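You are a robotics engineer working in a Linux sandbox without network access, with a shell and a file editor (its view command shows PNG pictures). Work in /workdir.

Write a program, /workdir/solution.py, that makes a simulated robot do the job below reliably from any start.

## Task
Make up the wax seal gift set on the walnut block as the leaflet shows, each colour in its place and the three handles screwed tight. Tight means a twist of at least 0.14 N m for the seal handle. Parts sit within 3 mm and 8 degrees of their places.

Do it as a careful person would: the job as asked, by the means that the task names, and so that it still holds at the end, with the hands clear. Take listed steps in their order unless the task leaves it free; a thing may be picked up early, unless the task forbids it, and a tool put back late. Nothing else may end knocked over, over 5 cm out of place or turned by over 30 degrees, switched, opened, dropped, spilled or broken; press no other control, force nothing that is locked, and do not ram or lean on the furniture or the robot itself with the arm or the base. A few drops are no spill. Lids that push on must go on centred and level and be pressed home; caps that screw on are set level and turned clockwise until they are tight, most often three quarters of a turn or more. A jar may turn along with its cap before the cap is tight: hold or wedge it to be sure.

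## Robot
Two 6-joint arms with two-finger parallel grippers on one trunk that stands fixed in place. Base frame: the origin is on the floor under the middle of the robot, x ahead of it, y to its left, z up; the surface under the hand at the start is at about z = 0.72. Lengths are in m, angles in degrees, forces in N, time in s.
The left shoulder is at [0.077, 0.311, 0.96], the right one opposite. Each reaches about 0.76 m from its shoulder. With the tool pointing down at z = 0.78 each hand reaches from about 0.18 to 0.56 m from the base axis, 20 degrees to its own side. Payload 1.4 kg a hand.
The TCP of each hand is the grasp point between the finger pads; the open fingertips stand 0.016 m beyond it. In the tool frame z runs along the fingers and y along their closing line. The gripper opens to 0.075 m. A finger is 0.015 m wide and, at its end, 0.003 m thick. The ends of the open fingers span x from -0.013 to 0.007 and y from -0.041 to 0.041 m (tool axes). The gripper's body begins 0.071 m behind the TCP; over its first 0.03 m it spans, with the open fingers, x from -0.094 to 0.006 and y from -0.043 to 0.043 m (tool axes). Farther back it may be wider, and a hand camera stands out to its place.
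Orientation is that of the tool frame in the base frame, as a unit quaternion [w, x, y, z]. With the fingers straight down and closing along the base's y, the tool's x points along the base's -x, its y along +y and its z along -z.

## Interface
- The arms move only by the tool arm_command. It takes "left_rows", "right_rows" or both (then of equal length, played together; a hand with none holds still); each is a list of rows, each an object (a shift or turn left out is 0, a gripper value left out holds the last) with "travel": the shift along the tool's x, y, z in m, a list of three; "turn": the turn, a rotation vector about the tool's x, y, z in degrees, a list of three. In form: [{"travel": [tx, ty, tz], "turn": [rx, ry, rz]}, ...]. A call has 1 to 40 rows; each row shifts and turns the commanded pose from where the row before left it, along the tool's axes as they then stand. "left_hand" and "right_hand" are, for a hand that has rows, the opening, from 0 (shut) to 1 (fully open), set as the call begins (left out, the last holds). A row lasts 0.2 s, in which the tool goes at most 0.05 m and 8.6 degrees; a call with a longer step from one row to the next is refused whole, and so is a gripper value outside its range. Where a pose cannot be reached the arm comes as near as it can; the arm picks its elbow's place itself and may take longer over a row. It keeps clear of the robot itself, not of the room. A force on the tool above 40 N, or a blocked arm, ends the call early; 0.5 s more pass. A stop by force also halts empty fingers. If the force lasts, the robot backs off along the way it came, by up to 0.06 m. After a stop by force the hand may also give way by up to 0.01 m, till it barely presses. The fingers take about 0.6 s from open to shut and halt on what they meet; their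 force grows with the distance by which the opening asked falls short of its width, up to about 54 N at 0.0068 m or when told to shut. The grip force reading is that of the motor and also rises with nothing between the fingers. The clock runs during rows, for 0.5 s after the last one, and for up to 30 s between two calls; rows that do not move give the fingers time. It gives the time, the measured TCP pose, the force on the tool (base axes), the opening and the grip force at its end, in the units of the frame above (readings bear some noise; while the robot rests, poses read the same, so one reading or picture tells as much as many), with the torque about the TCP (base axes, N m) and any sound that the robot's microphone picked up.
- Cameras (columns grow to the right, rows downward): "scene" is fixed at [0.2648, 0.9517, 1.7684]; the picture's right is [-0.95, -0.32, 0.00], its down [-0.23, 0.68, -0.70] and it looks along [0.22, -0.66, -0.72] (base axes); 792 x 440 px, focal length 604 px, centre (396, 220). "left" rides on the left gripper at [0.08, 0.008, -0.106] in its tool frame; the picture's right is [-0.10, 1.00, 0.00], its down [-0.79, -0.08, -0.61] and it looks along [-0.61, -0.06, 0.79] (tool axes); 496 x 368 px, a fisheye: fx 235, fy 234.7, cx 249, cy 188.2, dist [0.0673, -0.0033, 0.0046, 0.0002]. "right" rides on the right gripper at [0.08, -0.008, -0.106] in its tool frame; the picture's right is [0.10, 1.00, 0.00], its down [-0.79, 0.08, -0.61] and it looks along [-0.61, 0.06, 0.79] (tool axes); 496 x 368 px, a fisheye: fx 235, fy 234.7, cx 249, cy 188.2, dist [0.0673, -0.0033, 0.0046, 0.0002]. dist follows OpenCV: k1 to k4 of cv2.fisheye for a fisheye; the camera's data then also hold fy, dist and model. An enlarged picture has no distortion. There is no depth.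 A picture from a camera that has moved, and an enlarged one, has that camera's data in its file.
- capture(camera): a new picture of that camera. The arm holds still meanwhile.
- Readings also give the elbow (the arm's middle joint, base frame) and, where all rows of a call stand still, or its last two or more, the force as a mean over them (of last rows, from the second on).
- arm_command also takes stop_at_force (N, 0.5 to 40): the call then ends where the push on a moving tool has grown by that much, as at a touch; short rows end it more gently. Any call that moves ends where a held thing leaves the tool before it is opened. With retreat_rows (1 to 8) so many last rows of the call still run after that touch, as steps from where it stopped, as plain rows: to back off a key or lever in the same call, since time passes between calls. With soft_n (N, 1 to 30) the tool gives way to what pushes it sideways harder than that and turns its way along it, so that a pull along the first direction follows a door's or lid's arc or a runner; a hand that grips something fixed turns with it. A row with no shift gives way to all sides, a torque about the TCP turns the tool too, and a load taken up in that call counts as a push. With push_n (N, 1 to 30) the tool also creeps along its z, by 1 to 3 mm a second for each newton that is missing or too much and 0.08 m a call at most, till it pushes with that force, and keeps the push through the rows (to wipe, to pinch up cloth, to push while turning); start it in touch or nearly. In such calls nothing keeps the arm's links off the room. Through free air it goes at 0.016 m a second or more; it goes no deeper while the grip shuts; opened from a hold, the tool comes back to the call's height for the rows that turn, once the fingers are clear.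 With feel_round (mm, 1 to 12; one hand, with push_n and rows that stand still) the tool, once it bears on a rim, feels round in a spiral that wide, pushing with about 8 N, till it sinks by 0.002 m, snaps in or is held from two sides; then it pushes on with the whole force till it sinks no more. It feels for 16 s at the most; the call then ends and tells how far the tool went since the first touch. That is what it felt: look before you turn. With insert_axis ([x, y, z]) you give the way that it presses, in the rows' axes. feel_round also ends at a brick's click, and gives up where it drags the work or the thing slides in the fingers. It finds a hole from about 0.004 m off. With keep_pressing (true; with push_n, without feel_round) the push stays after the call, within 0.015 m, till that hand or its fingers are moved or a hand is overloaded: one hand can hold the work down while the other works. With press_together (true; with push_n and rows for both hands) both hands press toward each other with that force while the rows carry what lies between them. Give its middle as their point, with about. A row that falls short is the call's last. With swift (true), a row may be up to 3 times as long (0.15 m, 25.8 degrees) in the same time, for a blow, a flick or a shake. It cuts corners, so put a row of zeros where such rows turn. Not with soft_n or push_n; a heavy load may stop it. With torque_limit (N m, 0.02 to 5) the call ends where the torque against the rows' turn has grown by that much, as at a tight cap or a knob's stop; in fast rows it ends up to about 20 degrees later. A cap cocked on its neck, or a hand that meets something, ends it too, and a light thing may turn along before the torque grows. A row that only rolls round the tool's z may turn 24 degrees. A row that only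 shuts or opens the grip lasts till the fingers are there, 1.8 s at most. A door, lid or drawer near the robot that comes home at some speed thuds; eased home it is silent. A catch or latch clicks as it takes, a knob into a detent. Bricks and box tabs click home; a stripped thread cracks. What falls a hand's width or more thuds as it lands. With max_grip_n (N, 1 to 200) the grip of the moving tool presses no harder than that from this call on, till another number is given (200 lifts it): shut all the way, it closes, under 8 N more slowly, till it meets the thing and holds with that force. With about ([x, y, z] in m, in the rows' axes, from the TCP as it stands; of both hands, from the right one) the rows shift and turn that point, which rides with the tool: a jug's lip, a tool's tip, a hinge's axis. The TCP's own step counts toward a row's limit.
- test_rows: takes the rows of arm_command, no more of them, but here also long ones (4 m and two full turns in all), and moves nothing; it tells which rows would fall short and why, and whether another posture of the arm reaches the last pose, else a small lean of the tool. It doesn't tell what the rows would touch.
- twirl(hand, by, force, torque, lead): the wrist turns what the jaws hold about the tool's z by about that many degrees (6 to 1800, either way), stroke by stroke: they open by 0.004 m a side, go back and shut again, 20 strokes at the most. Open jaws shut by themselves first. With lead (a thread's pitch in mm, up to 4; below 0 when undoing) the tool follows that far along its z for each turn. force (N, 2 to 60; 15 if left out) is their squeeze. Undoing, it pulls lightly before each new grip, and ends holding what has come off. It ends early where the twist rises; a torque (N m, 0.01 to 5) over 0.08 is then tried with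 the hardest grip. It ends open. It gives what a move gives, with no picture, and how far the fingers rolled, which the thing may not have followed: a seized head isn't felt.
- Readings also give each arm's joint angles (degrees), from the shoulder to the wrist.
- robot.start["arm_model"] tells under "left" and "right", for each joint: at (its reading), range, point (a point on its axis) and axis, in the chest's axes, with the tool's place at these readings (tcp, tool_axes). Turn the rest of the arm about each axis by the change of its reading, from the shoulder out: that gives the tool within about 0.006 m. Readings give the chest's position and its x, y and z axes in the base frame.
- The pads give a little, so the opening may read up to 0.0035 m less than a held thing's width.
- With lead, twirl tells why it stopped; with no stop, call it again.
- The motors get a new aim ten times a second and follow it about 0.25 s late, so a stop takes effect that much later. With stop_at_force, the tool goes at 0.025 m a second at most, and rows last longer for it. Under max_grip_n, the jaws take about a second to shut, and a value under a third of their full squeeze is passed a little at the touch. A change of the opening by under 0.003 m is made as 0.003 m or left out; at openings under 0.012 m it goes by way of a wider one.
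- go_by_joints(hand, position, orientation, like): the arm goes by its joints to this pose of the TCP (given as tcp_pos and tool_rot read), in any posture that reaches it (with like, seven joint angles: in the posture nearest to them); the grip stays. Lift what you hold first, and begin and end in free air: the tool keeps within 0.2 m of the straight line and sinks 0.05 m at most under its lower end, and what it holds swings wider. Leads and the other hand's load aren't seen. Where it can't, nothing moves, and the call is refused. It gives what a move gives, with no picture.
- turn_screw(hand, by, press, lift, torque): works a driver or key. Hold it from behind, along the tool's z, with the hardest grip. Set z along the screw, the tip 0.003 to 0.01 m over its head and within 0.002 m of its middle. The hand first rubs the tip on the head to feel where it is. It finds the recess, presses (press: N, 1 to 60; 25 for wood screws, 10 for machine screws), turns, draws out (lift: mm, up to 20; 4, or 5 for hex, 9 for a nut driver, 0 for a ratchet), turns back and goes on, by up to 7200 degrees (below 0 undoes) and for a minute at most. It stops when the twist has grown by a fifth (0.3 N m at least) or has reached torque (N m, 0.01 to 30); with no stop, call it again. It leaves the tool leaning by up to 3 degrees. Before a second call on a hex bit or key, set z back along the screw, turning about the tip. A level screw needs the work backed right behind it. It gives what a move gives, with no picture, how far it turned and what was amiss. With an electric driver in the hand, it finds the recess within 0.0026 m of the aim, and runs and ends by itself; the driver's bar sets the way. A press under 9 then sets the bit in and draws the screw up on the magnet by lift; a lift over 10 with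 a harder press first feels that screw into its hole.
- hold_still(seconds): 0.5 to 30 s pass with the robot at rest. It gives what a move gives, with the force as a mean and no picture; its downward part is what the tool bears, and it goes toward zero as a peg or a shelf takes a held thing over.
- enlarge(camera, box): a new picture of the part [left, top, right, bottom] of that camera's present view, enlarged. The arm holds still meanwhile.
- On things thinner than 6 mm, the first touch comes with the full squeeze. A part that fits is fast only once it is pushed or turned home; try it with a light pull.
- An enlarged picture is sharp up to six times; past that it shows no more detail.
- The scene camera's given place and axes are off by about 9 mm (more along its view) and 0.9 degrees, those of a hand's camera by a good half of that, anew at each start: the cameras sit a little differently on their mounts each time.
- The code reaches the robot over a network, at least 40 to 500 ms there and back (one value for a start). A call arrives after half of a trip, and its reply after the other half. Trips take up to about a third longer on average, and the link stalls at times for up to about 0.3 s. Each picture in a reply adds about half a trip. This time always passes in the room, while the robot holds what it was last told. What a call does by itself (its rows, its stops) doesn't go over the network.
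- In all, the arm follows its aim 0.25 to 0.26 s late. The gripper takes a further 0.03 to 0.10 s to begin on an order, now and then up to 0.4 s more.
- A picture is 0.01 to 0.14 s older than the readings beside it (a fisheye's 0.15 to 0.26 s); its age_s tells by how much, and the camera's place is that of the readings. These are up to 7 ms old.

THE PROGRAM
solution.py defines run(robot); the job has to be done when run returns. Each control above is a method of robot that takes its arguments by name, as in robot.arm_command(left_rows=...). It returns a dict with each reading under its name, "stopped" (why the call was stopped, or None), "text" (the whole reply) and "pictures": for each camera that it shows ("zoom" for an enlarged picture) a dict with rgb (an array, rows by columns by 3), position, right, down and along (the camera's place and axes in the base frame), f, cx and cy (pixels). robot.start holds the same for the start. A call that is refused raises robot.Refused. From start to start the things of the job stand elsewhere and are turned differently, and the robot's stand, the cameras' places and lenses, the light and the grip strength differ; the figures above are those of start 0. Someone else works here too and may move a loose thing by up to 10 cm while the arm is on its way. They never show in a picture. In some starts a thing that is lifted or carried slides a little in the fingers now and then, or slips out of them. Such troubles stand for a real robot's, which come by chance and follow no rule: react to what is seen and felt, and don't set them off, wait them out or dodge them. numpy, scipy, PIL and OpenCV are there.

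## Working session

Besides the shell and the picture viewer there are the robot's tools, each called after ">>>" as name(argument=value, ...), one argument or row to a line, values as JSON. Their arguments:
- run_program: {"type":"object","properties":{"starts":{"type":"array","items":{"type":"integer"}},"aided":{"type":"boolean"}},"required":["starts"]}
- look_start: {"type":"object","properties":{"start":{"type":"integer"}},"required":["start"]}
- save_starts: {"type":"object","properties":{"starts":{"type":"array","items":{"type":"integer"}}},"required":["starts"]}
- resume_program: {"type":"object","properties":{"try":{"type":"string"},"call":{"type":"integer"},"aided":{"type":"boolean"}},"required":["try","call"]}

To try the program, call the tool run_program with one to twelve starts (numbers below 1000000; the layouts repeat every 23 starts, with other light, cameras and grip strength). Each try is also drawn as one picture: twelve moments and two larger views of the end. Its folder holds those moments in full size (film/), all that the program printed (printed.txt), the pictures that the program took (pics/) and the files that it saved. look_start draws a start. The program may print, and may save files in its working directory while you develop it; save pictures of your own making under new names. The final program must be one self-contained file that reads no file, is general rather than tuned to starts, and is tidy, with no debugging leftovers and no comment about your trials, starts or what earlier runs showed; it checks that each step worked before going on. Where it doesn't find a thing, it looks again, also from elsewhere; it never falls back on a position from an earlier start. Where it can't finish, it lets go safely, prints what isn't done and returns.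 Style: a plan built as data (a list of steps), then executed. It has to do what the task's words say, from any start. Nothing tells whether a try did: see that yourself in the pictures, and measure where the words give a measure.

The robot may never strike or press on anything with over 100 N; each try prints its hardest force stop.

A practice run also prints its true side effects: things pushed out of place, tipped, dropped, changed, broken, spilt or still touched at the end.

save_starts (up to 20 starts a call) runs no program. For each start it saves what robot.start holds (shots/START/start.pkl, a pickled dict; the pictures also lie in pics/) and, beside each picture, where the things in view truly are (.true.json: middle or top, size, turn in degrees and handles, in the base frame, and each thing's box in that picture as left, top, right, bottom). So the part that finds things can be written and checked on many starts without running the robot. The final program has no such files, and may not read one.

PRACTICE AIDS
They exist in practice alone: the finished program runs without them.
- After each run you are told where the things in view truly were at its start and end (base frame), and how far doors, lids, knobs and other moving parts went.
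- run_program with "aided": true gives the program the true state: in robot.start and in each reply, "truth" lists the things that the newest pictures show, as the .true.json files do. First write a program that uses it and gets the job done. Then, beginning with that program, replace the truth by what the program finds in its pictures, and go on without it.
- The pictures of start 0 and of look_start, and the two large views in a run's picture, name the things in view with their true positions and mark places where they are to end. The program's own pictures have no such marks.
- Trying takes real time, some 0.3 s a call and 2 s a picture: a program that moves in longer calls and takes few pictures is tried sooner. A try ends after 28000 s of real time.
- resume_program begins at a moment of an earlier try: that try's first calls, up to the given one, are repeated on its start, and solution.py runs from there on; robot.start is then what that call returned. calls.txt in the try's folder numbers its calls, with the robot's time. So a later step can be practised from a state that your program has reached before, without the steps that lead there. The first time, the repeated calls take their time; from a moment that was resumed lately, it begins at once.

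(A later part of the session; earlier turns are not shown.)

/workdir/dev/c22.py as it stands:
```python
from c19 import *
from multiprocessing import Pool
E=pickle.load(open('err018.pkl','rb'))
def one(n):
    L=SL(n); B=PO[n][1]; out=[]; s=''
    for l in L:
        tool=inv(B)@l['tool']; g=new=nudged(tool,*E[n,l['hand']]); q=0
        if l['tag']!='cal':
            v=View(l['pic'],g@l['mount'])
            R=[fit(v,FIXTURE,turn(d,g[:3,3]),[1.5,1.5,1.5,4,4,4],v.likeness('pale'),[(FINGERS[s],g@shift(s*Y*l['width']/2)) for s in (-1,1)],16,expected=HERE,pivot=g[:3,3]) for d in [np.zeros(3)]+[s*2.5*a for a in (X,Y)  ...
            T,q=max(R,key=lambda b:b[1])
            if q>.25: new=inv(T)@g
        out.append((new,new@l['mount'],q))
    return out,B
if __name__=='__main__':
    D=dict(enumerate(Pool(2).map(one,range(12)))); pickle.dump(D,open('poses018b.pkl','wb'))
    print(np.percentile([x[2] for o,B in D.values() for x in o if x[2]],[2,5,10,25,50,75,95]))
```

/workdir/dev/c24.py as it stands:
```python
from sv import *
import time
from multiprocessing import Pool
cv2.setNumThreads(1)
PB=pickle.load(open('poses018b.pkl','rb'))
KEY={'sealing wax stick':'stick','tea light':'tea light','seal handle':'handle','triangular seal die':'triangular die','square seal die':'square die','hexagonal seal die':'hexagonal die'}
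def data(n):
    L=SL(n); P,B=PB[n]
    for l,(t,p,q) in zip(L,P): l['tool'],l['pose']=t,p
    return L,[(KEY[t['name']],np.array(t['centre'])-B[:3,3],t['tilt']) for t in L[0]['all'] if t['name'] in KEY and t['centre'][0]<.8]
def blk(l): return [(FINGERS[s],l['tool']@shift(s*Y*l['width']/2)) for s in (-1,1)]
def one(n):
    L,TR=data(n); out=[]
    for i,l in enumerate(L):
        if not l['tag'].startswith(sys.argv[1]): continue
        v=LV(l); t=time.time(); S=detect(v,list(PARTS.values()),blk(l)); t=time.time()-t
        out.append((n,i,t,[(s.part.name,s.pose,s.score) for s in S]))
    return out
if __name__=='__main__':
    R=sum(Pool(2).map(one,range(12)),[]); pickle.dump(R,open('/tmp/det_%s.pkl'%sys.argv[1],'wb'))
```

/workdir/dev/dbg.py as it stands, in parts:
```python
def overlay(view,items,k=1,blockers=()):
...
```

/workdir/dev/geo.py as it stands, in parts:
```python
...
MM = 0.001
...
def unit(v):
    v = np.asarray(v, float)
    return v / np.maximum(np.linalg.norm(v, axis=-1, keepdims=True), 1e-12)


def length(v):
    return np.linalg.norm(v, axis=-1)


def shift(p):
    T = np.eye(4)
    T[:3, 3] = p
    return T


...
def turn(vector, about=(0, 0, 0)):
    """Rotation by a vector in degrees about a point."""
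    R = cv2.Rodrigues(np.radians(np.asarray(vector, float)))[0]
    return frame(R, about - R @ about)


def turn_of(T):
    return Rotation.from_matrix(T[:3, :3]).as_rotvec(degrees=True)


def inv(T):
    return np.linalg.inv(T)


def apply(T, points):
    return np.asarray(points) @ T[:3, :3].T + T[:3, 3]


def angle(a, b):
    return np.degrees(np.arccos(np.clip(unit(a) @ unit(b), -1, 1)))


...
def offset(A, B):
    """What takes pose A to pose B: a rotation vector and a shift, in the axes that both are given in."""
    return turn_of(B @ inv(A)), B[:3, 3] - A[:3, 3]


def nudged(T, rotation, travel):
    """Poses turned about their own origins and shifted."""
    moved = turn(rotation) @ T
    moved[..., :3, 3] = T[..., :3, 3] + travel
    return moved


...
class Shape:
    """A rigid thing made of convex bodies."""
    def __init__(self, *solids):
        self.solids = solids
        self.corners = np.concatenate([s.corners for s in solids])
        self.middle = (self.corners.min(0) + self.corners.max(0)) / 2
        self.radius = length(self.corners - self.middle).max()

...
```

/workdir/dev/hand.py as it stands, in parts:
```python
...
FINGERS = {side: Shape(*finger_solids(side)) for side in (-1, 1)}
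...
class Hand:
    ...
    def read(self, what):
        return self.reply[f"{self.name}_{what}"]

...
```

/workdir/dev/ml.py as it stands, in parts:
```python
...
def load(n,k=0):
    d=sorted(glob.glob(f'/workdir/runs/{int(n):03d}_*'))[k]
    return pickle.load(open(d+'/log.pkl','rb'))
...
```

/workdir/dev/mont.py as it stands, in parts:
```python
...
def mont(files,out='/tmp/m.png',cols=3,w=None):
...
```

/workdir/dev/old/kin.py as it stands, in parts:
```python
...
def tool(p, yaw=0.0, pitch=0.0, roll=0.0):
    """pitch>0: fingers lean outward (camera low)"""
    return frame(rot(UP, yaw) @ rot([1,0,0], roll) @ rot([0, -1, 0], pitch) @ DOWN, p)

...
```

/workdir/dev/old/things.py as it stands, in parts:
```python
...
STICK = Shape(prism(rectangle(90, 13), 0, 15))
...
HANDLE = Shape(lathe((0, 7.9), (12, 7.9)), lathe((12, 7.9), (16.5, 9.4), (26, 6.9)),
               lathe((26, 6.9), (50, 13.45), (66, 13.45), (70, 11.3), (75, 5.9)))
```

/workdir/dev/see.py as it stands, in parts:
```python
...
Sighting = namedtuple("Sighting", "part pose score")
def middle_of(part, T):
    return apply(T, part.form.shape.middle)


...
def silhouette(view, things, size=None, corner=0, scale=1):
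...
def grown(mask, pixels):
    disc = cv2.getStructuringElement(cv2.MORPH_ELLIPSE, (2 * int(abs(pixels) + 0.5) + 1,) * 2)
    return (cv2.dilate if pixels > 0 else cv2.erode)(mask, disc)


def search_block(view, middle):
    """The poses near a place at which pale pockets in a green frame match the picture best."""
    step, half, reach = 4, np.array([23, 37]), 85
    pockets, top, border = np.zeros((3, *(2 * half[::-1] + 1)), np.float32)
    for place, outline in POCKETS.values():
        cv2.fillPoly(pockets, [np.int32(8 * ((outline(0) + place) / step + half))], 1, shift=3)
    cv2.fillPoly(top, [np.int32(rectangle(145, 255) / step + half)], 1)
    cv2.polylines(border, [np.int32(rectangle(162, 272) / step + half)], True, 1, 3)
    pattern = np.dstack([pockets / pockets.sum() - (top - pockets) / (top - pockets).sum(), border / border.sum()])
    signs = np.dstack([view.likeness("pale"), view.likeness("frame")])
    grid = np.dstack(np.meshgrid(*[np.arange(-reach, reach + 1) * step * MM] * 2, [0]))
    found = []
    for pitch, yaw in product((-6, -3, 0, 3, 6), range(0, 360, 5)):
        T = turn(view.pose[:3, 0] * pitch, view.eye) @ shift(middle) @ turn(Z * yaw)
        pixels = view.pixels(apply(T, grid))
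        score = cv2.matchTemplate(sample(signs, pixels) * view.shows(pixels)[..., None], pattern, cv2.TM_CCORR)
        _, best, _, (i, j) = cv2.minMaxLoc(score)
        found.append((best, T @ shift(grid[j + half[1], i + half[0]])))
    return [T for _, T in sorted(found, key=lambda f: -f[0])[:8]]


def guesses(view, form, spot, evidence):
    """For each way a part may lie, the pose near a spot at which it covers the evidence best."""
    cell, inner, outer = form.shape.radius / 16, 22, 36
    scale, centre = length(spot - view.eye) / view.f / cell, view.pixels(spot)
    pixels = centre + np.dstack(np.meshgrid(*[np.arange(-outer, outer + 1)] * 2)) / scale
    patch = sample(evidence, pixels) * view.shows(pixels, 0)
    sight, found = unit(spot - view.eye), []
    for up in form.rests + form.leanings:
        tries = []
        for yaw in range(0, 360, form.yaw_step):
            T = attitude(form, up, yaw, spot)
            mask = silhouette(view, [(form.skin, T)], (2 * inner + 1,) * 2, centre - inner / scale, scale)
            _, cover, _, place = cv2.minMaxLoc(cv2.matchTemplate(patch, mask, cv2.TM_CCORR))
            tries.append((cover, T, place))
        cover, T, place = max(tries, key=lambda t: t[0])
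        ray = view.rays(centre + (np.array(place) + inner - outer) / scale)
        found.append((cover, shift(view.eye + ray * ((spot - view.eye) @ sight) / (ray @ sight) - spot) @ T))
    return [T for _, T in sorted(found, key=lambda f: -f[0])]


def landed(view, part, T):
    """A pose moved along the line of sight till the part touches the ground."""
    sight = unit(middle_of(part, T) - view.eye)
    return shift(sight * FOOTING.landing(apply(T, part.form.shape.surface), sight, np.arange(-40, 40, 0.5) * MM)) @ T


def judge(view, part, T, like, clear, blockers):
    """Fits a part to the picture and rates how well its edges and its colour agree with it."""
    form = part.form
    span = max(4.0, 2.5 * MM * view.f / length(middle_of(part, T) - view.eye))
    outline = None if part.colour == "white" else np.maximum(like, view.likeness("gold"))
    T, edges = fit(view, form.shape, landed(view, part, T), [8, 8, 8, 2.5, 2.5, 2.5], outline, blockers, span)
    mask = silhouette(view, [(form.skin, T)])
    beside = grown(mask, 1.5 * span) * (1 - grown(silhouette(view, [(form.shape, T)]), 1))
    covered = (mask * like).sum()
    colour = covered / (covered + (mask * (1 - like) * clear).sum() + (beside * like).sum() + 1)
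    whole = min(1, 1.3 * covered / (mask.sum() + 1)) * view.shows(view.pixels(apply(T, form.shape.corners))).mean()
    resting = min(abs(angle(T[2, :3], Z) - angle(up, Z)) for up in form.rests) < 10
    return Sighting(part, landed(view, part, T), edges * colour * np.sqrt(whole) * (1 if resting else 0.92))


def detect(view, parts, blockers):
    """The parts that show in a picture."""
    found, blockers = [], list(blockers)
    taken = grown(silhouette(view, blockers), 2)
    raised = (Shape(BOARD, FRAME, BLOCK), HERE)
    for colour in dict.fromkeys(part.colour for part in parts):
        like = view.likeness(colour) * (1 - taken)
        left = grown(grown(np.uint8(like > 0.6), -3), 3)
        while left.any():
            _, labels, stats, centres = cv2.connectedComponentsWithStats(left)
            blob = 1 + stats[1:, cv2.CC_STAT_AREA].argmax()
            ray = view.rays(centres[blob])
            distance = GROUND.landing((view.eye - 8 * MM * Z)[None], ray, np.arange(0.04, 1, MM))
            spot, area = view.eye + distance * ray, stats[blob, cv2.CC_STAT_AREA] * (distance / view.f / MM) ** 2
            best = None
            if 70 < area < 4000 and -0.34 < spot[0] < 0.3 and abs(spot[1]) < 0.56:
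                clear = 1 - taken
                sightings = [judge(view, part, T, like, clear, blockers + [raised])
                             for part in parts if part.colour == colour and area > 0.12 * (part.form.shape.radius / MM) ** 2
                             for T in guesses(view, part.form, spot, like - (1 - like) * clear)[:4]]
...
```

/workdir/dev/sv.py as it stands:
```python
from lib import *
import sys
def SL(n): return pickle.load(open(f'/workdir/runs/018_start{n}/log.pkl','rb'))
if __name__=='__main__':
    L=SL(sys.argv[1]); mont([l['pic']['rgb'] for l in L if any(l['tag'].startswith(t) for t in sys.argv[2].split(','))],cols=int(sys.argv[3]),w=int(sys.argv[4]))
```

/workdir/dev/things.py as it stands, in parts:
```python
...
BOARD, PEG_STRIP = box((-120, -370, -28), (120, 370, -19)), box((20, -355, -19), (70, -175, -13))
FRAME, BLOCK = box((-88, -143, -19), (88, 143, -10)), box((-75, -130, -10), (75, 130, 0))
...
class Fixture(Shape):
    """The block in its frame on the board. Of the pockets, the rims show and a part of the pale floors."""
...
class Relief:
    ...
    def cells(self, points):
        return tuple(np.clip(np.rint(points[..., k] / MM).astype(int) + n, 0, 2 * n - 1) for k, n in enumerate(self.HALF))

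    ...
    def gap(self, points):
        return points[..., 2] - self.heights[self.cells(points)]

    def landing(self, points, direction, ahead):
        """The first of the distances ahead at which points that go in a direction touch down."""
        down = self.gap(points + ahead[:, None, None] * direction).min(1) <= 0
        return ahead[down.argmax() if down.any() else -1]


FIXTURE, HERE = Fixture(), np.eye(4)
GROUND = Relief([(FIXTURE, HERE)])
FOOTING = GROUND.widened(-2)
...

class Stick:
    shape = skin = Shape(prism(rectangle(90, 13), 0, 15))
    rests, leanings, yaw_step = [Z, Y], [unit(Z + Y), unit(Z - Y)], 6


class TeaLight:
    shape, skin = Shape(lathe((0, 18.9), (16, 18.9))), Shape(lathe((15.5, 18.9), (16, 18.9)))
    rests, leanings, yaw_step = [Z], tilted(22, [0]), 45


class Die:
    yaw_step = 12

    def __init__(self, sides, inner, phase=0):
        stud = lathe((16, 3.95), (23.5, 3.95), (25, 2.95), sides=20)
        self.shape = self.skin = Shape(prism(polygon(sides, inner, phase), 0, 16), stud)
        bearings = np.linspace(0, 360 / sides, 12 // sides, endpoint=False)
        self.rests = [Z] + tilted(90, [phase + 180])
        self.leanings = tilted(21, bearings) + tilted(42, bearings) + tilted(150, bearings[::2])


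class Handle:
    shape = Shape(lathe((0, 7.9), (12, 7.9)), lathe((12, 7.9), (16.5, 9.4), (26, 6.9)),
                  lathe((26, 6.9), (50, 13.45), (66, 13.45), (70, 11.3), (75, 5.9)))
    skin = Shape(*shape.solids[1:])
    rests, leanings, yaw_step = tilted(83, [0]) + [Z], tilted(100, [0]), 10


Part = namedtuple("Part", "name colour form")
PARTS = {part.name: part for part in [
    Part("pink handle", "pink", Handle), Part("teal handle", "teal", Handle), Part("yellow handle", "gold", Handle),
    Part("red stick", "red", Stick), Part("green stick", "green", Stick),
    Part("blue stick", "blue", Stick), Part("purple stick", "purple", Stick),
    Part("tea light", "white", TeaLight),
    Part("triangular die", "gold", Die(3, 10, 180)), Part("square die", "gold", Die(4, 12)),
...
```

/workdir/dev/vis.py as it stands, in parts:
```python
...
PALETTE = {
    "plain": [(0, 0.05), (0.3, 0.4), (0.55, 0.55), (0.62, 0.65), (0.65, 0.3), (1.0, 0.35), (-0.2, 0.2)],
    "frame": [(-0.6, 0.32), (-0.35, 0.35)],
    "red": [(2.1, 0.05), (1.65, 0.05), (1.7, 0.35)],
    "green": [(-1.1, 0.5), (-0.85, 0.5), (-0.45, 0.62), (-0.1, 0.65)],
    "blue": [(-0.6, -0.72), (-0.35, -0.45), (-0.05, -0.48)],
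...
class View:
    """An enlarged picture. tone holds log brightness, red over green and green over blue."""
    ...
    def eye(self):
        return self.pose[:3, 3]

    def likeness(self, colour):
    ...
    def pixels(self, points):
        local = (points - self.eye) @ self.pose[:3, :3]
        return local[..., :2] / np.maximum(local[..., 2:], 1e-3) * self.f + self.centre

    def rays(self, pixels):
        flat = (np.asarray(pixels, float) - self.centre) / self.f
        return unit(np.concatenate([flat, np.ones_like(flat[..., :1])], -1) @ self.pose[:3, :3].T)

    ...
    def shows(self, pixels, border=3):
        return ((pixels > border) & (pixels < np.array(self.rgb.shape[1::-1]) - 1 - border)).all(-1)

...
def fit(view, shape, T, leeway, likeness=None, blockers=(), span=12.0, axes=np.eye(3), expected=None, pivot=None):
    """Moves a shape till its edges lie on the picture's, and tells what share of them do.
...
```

View /tmp/m.png

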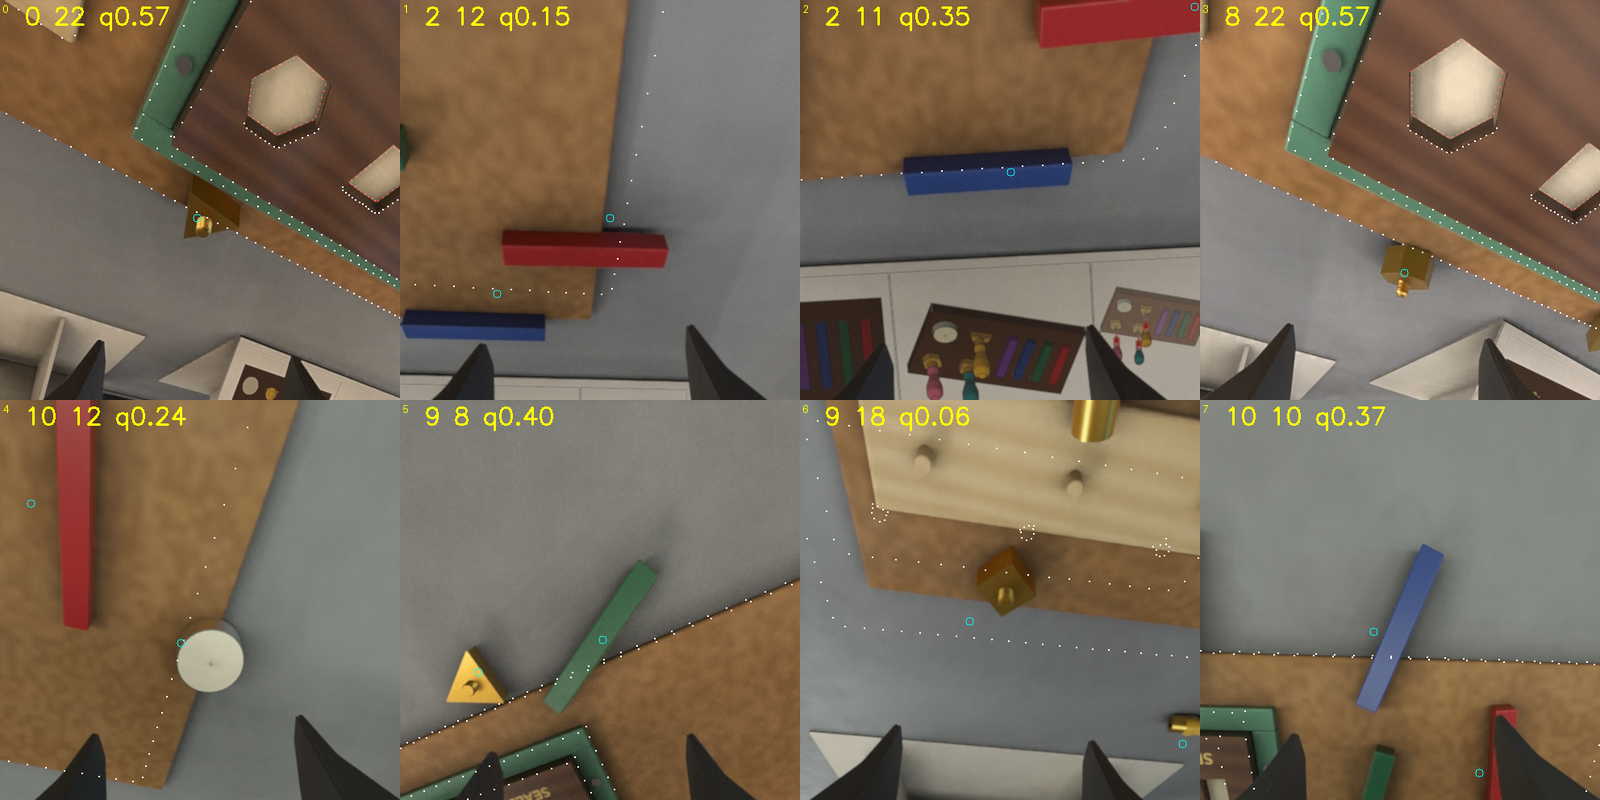

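```bash
cd /workdir/dev; python - <<'E'
s=open('vis.py').read()
s=s.replace('''    "frame": [(-0.6, 0.32), (-0.35, 0.35)],
''','')
s=s.replace('''"green": [(-1.1, 0.5), (-0.85, 0.5), (-0.45, 0.62), (-0.1, 0.65)]''','''"green": [(-1.1, 0.5), (-0.85, 0.45), (-0.58, 0.3), (-0.45, 0.62), (-0.1, 0.65)]''')
s=s.replace("(1.0, 0.35), (-0.2, 0.2)]","(1.0, 0.35), (-0.1, 0.15)]")
open('vis.py','w').write(s)
s=open('things.py').read()
a=s.index('    def landing('); b=s.index('FIXTURE, HERE')
s=s[:a]+'''    def landings(self, points, direction, ahead):
        """The distances ahead at which points that go in a direction touch down."""
        down = self.gap(points + ahead[:, None, None] * direction).min(1) <= 0
        return ahead[1:][down[1:] & ~down[:-1]]


'''+s[b:]
open('things.py','w').write(s)
s=open('see.py').read()
s=s.replace('view.likeness("frame")','view.likeness("green")')
a=s.index('def landed(')
s=s[:a]+'''def landed(view, part, T):
    """The poses along the line of sight at which a part touches the ground, the nearest to the given one first."""
    sight = unit(middle_of(part, T) - view.eye)
    ahead = FOOTING.landings(apply(T, part.form.shape.surface), sight, np.arange(-50, 70, 0.5) * MM)
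    return [shift(sight * d) @ T for d in sorted(ahead, key=abs)] or [T]


def judge(view, part, T, like, clear, blockers):
    """Fits a part to the picture and rates how well its edges and its colour agree with it."""
    form = part.form
    level = np.ptp(GROUND.heights[GROUND.cells(apply(T, form.shape.surface))]) < MM
    tilt = 2 if level and form.lean(T) < 1 else 8
    span = max(4.0, 2.5 * MM * view.f / length(middle_of(part, T) - view.eye))
    outline = None if part.colour == "white" else np.maximum(like, view.likeness("gold"))
    T, edges = fit(view, form.shape, T, [tilt, tilt, 8, 2.5, 2.5, 2.5], outline, blockers, span)
    mask = silhouette(view, [(form.skin, T)])
    beside = grown(mask, 1.5 * span) * (1 - grown(silhouette(view, [(form.shape, T)]), 1))
    covered = (mask * like).sum()
    colour = covered / (covered + (mask * (1 - like) * clear).sum() + (beside * like).sum() + 1)
    whole = min(1, 1.3 * covered / (mask.sum() + 1)) * view.shows(view.pixels(apply(T, form.shape.corners))).mean()
    usual = (0.9 + 0.1 * T[2, :3] @ form.rests[0]) * np.interp(form.lean(T), [4, 10], [1, 0.7 if level else 0.95])
    return Sighting(part, landed(view, part, T)[0], edges * colour * np.sqrt(whole) * usual)


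def detect(view, parts, blockers):
    """The parts that show in a picture."""
    found, blockers = [], list(blockers)
    taken = grown(silhouette(view, blockers), 2)
    green_frame = grown(silhouette(view, [(Shape(FRAME), HERE)]) * (1 - silhouette(view, [(Shape(BLOCK), HERE)])), 4)
    for colour in dict.fromkeys(part.colour for part in parts):
        like = view.likeness(colour) * (1 - taken) * (1 - 0.5 * green_frame * (colour == "green"))
        left = grown(grown(np.uint8(like > 0.6), -3), 3)
        while left.any():
            _, labels, stats, centres = cv2.connectedComponentsWithStats(left)
            blob = 1 + stats[1:, cv2.CC_STAT_AREA].argmax()
            ray = view.rays(centres[blob])
            distance = min(GROUND.landings((view.eye - 8 * MM * Z)[None], ray, np.arange(0.04, 1, MM)), default=1)
            spot, area = view.eye + distance * ray, stats[blob, cv2.CC_STAT_AREA] * (distance / view.f / MM) ** 2
            best = None
            if 50 < area < 4000 and -0.34 < spot[0] < 0.3 and abs(spot[1]) < 0.56:
                clear = 1 - taken
                sightings = [judge(view, part, T, like, clear, blockers + [(RAISED, HERE)])
                             for part in parts if part.colour == colour and area > 0.12 * (part.form.shape.radius / MM) ** 2
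                             for guess in guesses(view, part.form, spot, like - (1 - like) * clear)
                             for T in landed(view, part, guess)]
                best = max(sightings, key=lambda s: s.score, default=None)
            if best and best.score > 0.15:
                found.append(best)
                blockers.append((best.part.form.shape, best.pose))
                mask = grown(silhouette(view, blockers[-1:]), MM * view.f / distance)
                taken, like = np.maximum(taken, mask), like * (1 - mask)
                left = grown(grown(left * np.uint8(1 - mask), -3), 3)
            else:
                left[labels == blob] = 0
    return found


def localise(view, tool, blockers):
    """The tool's pose as the fixture's edges in a picture tell it, and how well they agree."""
    pale, best = view.likeness("pale"), (HERE, 0.0)
    for away in (0, 2.5, 5):
        for bearing in range(0, 360, 45 if away else 360):
            start = turn(away * (view.pose @ turn(Z * bearing))[:3, 0], tool[:3, 3])
            T, score = fit(view, FIXTURE, start, [2, 2, 2, 4, 4, 4], pale, blockers, 16, expected=HERE, pivot=tool[:3, 3])
            best = max(best, (T, score * (1 - 0.03 * length(turn_of(T)))), key=lambda b: b[1])
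        if best[1] > 0.46 or best[1] == 0:
            break
    return inv(best[0]) @ tool, best[1]
'''
s=s.replace('''    return [T for _, T in sorted(found, key=lambda f: -f[0])]
''','''    leanings = sorted(found[len(form.rests):], key=lambda f: -f[0])
    best = max(cover for cover, _ in found)
    return [T for cover, T in found[:len(form.rests)] + leanings[:3] if cover > 0.6 * best]
''')
open('see.py','w').write(s)
s=open('things.py').read()
s=s.replace("FIXTURE, HERE = Fixture(), np.eye(4)","FIXTURE, RAISED, HERE = Fixture(), Shape(BOARD, FRAME, BLOCK), np.eye(4)")
a=s.index('class Stick:')
s=s[:a]+'''class Form:
    """A kind of part. rests and leanings are its directions that point up when it lies level or against something."""

    def lean(self, T):
        return min(angle(T[2, :3], up) for up in self.rests)


'''+s[a:].replace("class Stick:","class Stick(Form):").replace("class TeaLight:","class TeaLight(Form):").replace("class Die:","class Die(Form):").replace("class Handle:","class Handle(Form):")
s=s.replace('Part = namedtuple("Part", "name colour form")','Part = namedtuple("Part", "name colour form")\nSTICK, HANDLE = Stick(), Handle()')
s=s.replace('", Handle)','", HANDLE)').replace('", Stick)','", STICK)').replace('TeaLight),','TeaLight()),')
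open('things.py','w').write(s)
s=open('c22.py').read()
a=s.index("            R=[fit"); b=s.index("        out.append")
s=s[:a]+"            T,q=localise(v,g,[(FINGERS[s],g@shift(s*Y*l['width']/2)) for s in (-1,1)])\n            if q>.25: new=T\n"+s[b:]
open('c22.py','w').write(s)
E
export OMP_NUM_THREADS=1; time python c22.py; python c24.py close; python c25.py close .45
```

```text
[0.27 0.32 0.37 0.44 0.51 0.56 0.63]
time 1.74
0 17 MAIN pink handle 0.42 [ 146. -336.  -29.] tilt 2 | true handle d 23 tilt 97
0 22 MAIN triangular die 0.66 [104. -97.  -6.] tilt 1 | true triangular die d 8 tilt 0
1 21 MAIN triangular die 0.71 [ -30. -168.   -7.] tilt 0 | true triangular die d 9 tilt 0
1 22  triangular die 0.55 [ -30. -166.   -7.] tilt 0 | true triangular die d 11 tilt 0
2 7 MAIN hexagonal die 0.52 [-137.  -36.  -13.] tilt 12 | true hexagonal die d 3 tilt 0
2 10  red stick 0.51 [ 58. 372. -11.] tilt 1 | true stick d 12 tilt 0
2 11 MAIN blue stick 0.43 [113. 278. -10.] tilt 3 | true stick d 16 tilt 0
2 12 MAIN red stick 0.73 [ 77. 358. -10.] tilt 5 | true stick d 22 tilt 0
2 12  blue stick 0.59 [159. 278. -20.] tilt 4 | true stick d 44 tilt 0
2 19 MAIN pink handle 0.66 [ 136. -389.  -12.] tilt 76 | true handle d 18 tilt 74
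2 22 MAIN triangular die 0.58 [-112. -192.   -5.] tilt 10 | true triangular die d 9 tilt 0
3 10  purple stick 0.48 [ 76. 309. -13.] tilt 88 | true stick d 9 tilt 0
3 12  purple stick 0.50 [ 71. 301. -12.] tilt 0 | true stick d 11 tilt 0
3 21 MAIN triangular die 0.39 [-146. -233.  -13.] tilt 88 | true triangular die d 9 tilt 90
4 11  blue stick 0.60 [102. 309.  -9.] tilt 4 | true stick d 11 tilt 0
4 21 MAIN triangular die 0.63 [-130.  -77.  -14.] tilt 7 | true triangular die d 10 tilt 0
5 8 MAIN tea light 0.77 [-139.  261.  -16.] tilt 13 | true tea light d 4 tilt 0
5 17  triangular die 0.65 [  -8. -248.   -6.] tilt 0 | true triangular die d 9 tilt 0
5 19  square die 0.52 [ 107. -213.   -7.] tilt 149 | true square die d 6 tilt 0
5 21  triangular die 0.73 [  -8. -248.   -7.] tilt 1 | true triangular die d 9 tilt 0
6 11 MAIN blue stick 0.77 [-136.  347.  -19.] tilt 11 | true stick d 11 tilt 0
6 18 MAIN square die 0.52 [  -3. -376.   -7.] tilt 19 | true square die d 3 tilt 32
6 19  teal handle 0.50 [-122. -265.   -5.] tilt 80 | true handle d 4 tilt 103
6 21 MAIN triangular die 0.15 [ 133. -227.   -9.] tilt 40 | true triangular die d 16 tilt 90
7 17  triangular die 0.53 [ -66. -365.   -7.] tilt 0 | true triangular die d 9 tilt 0
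7 18 MAIN hexagonal die 0.21 [  -4. -383.   -9.] tilt 44 | true hexagonal die d 4 tilt 20
7 19 MAIN triangular die 0.54 [ -67. -364.   -3.] tilt 12 | true triangular die d 10 tilt 0
8 7 MAIN triangular die 0.64 [106.  91.  -6.] tilt 1 | true triangular die d 8 tilt 0
8 11 MAIN blue stick 0.72 [ -6. 343. -10.] tilt 4 | true stick d 9 tilt 0
8 22 MAIN square die 0.41 [126. -68.  -8.] tilt 38 | true hexagonal die d 9 tilt 23
9 11  blue stick 0.67 [-140.  375.  -20.] tilt 1 | true stick d 2 tilt 90
9 18 MAIN square die 0.55 [  98. -268.   -6.] tilt 1 | true square die d 20 tilt 0
9 22 MISSED close seal handle
10 10 MAIN blue stick 0.76 [-133.  232.  -13.] tilt 9 | true stick d 12 tilt 9
10 11  green stick 0.59 [-24. 210. -11.] tilt 2 | true stick d 8 tilt 0
10 12 MAIN tea light 0.81 [ -1. 388. -19.] tilt 3 | true tea light d 23 tilt 0
11 10 MAIN red stick 0.65 [-139.  235.  -20.] tilt 0 | true stick d 2 tilt 90
tea light 10 score [0.74 0.75 0.78] d [2.29 3.03] tilt [0.98 2.2 ]
stick 42 score [0.46 0.66 0.74] d [1.62 4.68] tilt [2.08 5.79]
handle 33 score [0.46 0.57 0.79] d [1.36 4.51] tilt [0.94 2.71]
square die 10 score [0.31 0.46 0.59] d [1.09 1.36] tilt [0.76 2.98]
hexagonal die 9 score [0.59 0.61 0.65] d [1.07 1.27] tilt [0.56 1.47]
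triangular die 4 score [0.6  0.6  0.64] d [1.3  5.83] tilt [3.08 6.46]
weak [(0, 'handle', np.float64(0.39)), (3, 'triangular die', np.float64(0.39)), (6, 'triangular die', np.float64(0.32)), (7, 'hexagonal die', np.float64(0.38)), (9, 'handle', 0), (10, 'tea light', np.float64(0.38))]
real	1m5.155s
user	1m58.891s
sys	0m0.195s
```

```bash
cd /workdir/dev; python - <<'E'
s=open('geo.py').read()
s=s.replace("        self.middle = (self.corners.min(0) + self.corners.max(0)) / 2\n","        self.middle = np.r_[self.corners[:, :2].mean(0), (self.corners[:, 2].min() + self.corners[:, 2].max()) / 2]\n")
open('geo.py','w').write(s)
E
cat > c26.py <<'E'
from c24 import *
out=[]
for a in sys.argv[1:]:
    n,i=map(int,a.split('/')); L,TR=data(n); l=L[i]; v=LV(l); S=detect(v,list(PARTS.values()),blk(l))
    im=overlay(v,[(s.part.form.shape,s.pose,(0,255,0)) for s in S]+[(FIXTURE,HERE,(255,0,0))])
    c=v.pixels(np.array(l['aim'])-PB[n][1][:3,3]).astype(int); r=70 if 'die' in l['tag'] else 140; c=np.clip(c,r,496-r)
    f=lambda im: cv2.resize(im[c[1]-r:c[1]+r,c[0]-r:c[0]+r],(280,280),interpolation=cv2.INTER_NEAREST)
    out.append(np.vstack([f(v.rgb),f(im)])); cv2.putText(out[-1],a,(30,30),0,.8,(255,255,0),2)
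mont(out,cols=6)
E
python c26.py 0/17 6/21 7/18 8/22 9/22 3/21 9/11 11/10 2/7 6/18 5/8 7/19
```

```text
(no output)
```

View /tmp/m.png

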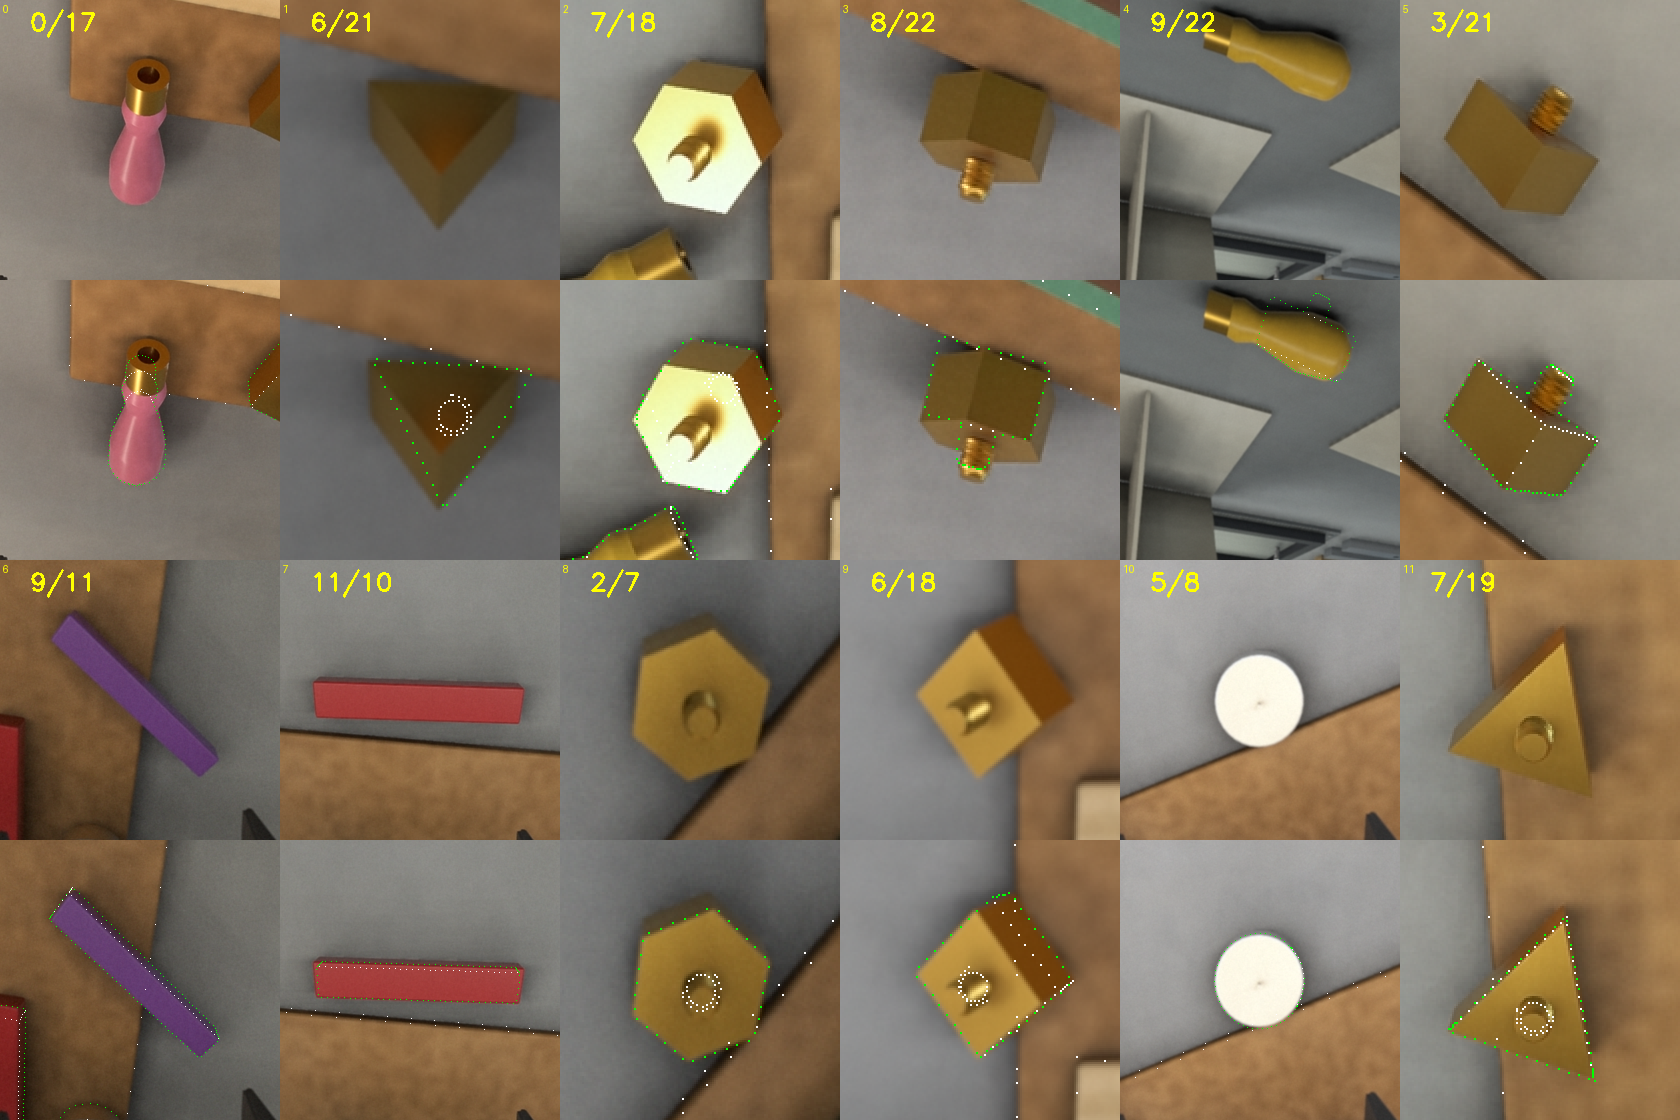

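```bash
cd /workdir/dev; cat > /tmp/a.py <<'E'
import sys; sys.path.insert(0,'/workdir/dev')
from c24 import *
E=pickle.load(open('/workdir/dev/err018.pkl','rb'))
for n,i in ((2,12),(2,11),(2,10),(2,9),(10,12),(9,18),(2,19)):
    L=SL(n); l=L[i]; raw=inv(PB[n][1])@l['tool']; g=nudged(raw,*E[n,l['hand']]); v=View(l['pic'],g@l['mount']); l['tool']=g
    R=[fit(v,FIXTURE,shift(np.array([x,y,0])*MM),[3,3,3,8,8,8],v.likeness('pale'),blk(l),16,expected=HERE,pivot=g[:3,3]) for x in (-24,-12,0,12,24) for y in (-24,-12,0,12,24)]
    T,q=max(R,key=lambda b:b[1]); r,p=offset(raw,inv(T)@g)
    print(n,i,'q %.2f was %.2f'%(q,PB[n][0][i][2]),'err',r.round(1),(p*1000).round(),'block err',E[n,l['hand']][0].round(1),(E[n,l['hand']][1]*1000).round(),'tcp',(raw[:3,3]*1000).round(),np.round(l['joints']))
E
python /tmp/a.py
```

```text
2 12 q 0.58 was 0.29 err [ 2.4 -2.6 -3.6] [-6.  3.  3.] block err [ 1.3 -5.8 -3.5] [-0. -8.  7.] tcp [ 41. 352.  90.] [-14.  57.   0.  52.  56.  90.   0.]
2 11 q 0.53 was 0.34 err [ 3.1 -6.9 -2.6] [ 7.  4. 17.] block err [ 1.3 -5.8 -3.5] [-0. -8.  7.] tcp [ 94. 283.  98.] [-6. 64.  0. 37. 58. 90.  1.]
2 10 q 0.56 was 0.49 err [ 4.3 -3.3 -4.6] [ 3. -7.  3.] block err [ 1.3 -5.8 -3.5] [-0. -8.  7.] tcp [-50. 240.  99.] [-2. 45.  0. 73. 62. 90.  1.]
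2 9 q 0.44 was 0.41 err [ 3.1 -4.9 -4.1] [-4. -3.  8.] block err [ 1.3 -5.8 -3.5] [-0. -8.  7.] tcp [ 10. 231.  95.] [-1. 55.  0. 55. 65. 90.  1.]
10 12 q 0.59 was 0.21 err [ 0.   1.  -0.4] [-1. -6. -6.] block err [2.4 0.9 0.1] [-0.  6. -3.] tcp [-16. 362.  95.] [-23.  53.   0.  58.  59.  90.   0.]
9 18 q 0.56 was 0.27 err [ 1.  -7.8 -1.4] [ 1. -1. 20.] block err [ 3.6 -4.9 -1.1] [-8. 13.  7.] tcp [  79. -291.   96.] [ 4. 57.  0. 51. 52. 90.  0.]
2 19 q 0.54 was 0.26 err [-1.7  2.9 -0.9] [-2.  1. -4.] block err [-3.4  1.7 -1. ] [ 1. -8. -1.] tcp [  96. -375.   93.] [ 0. 58.  0. 51. 47. 90. -0.]
```

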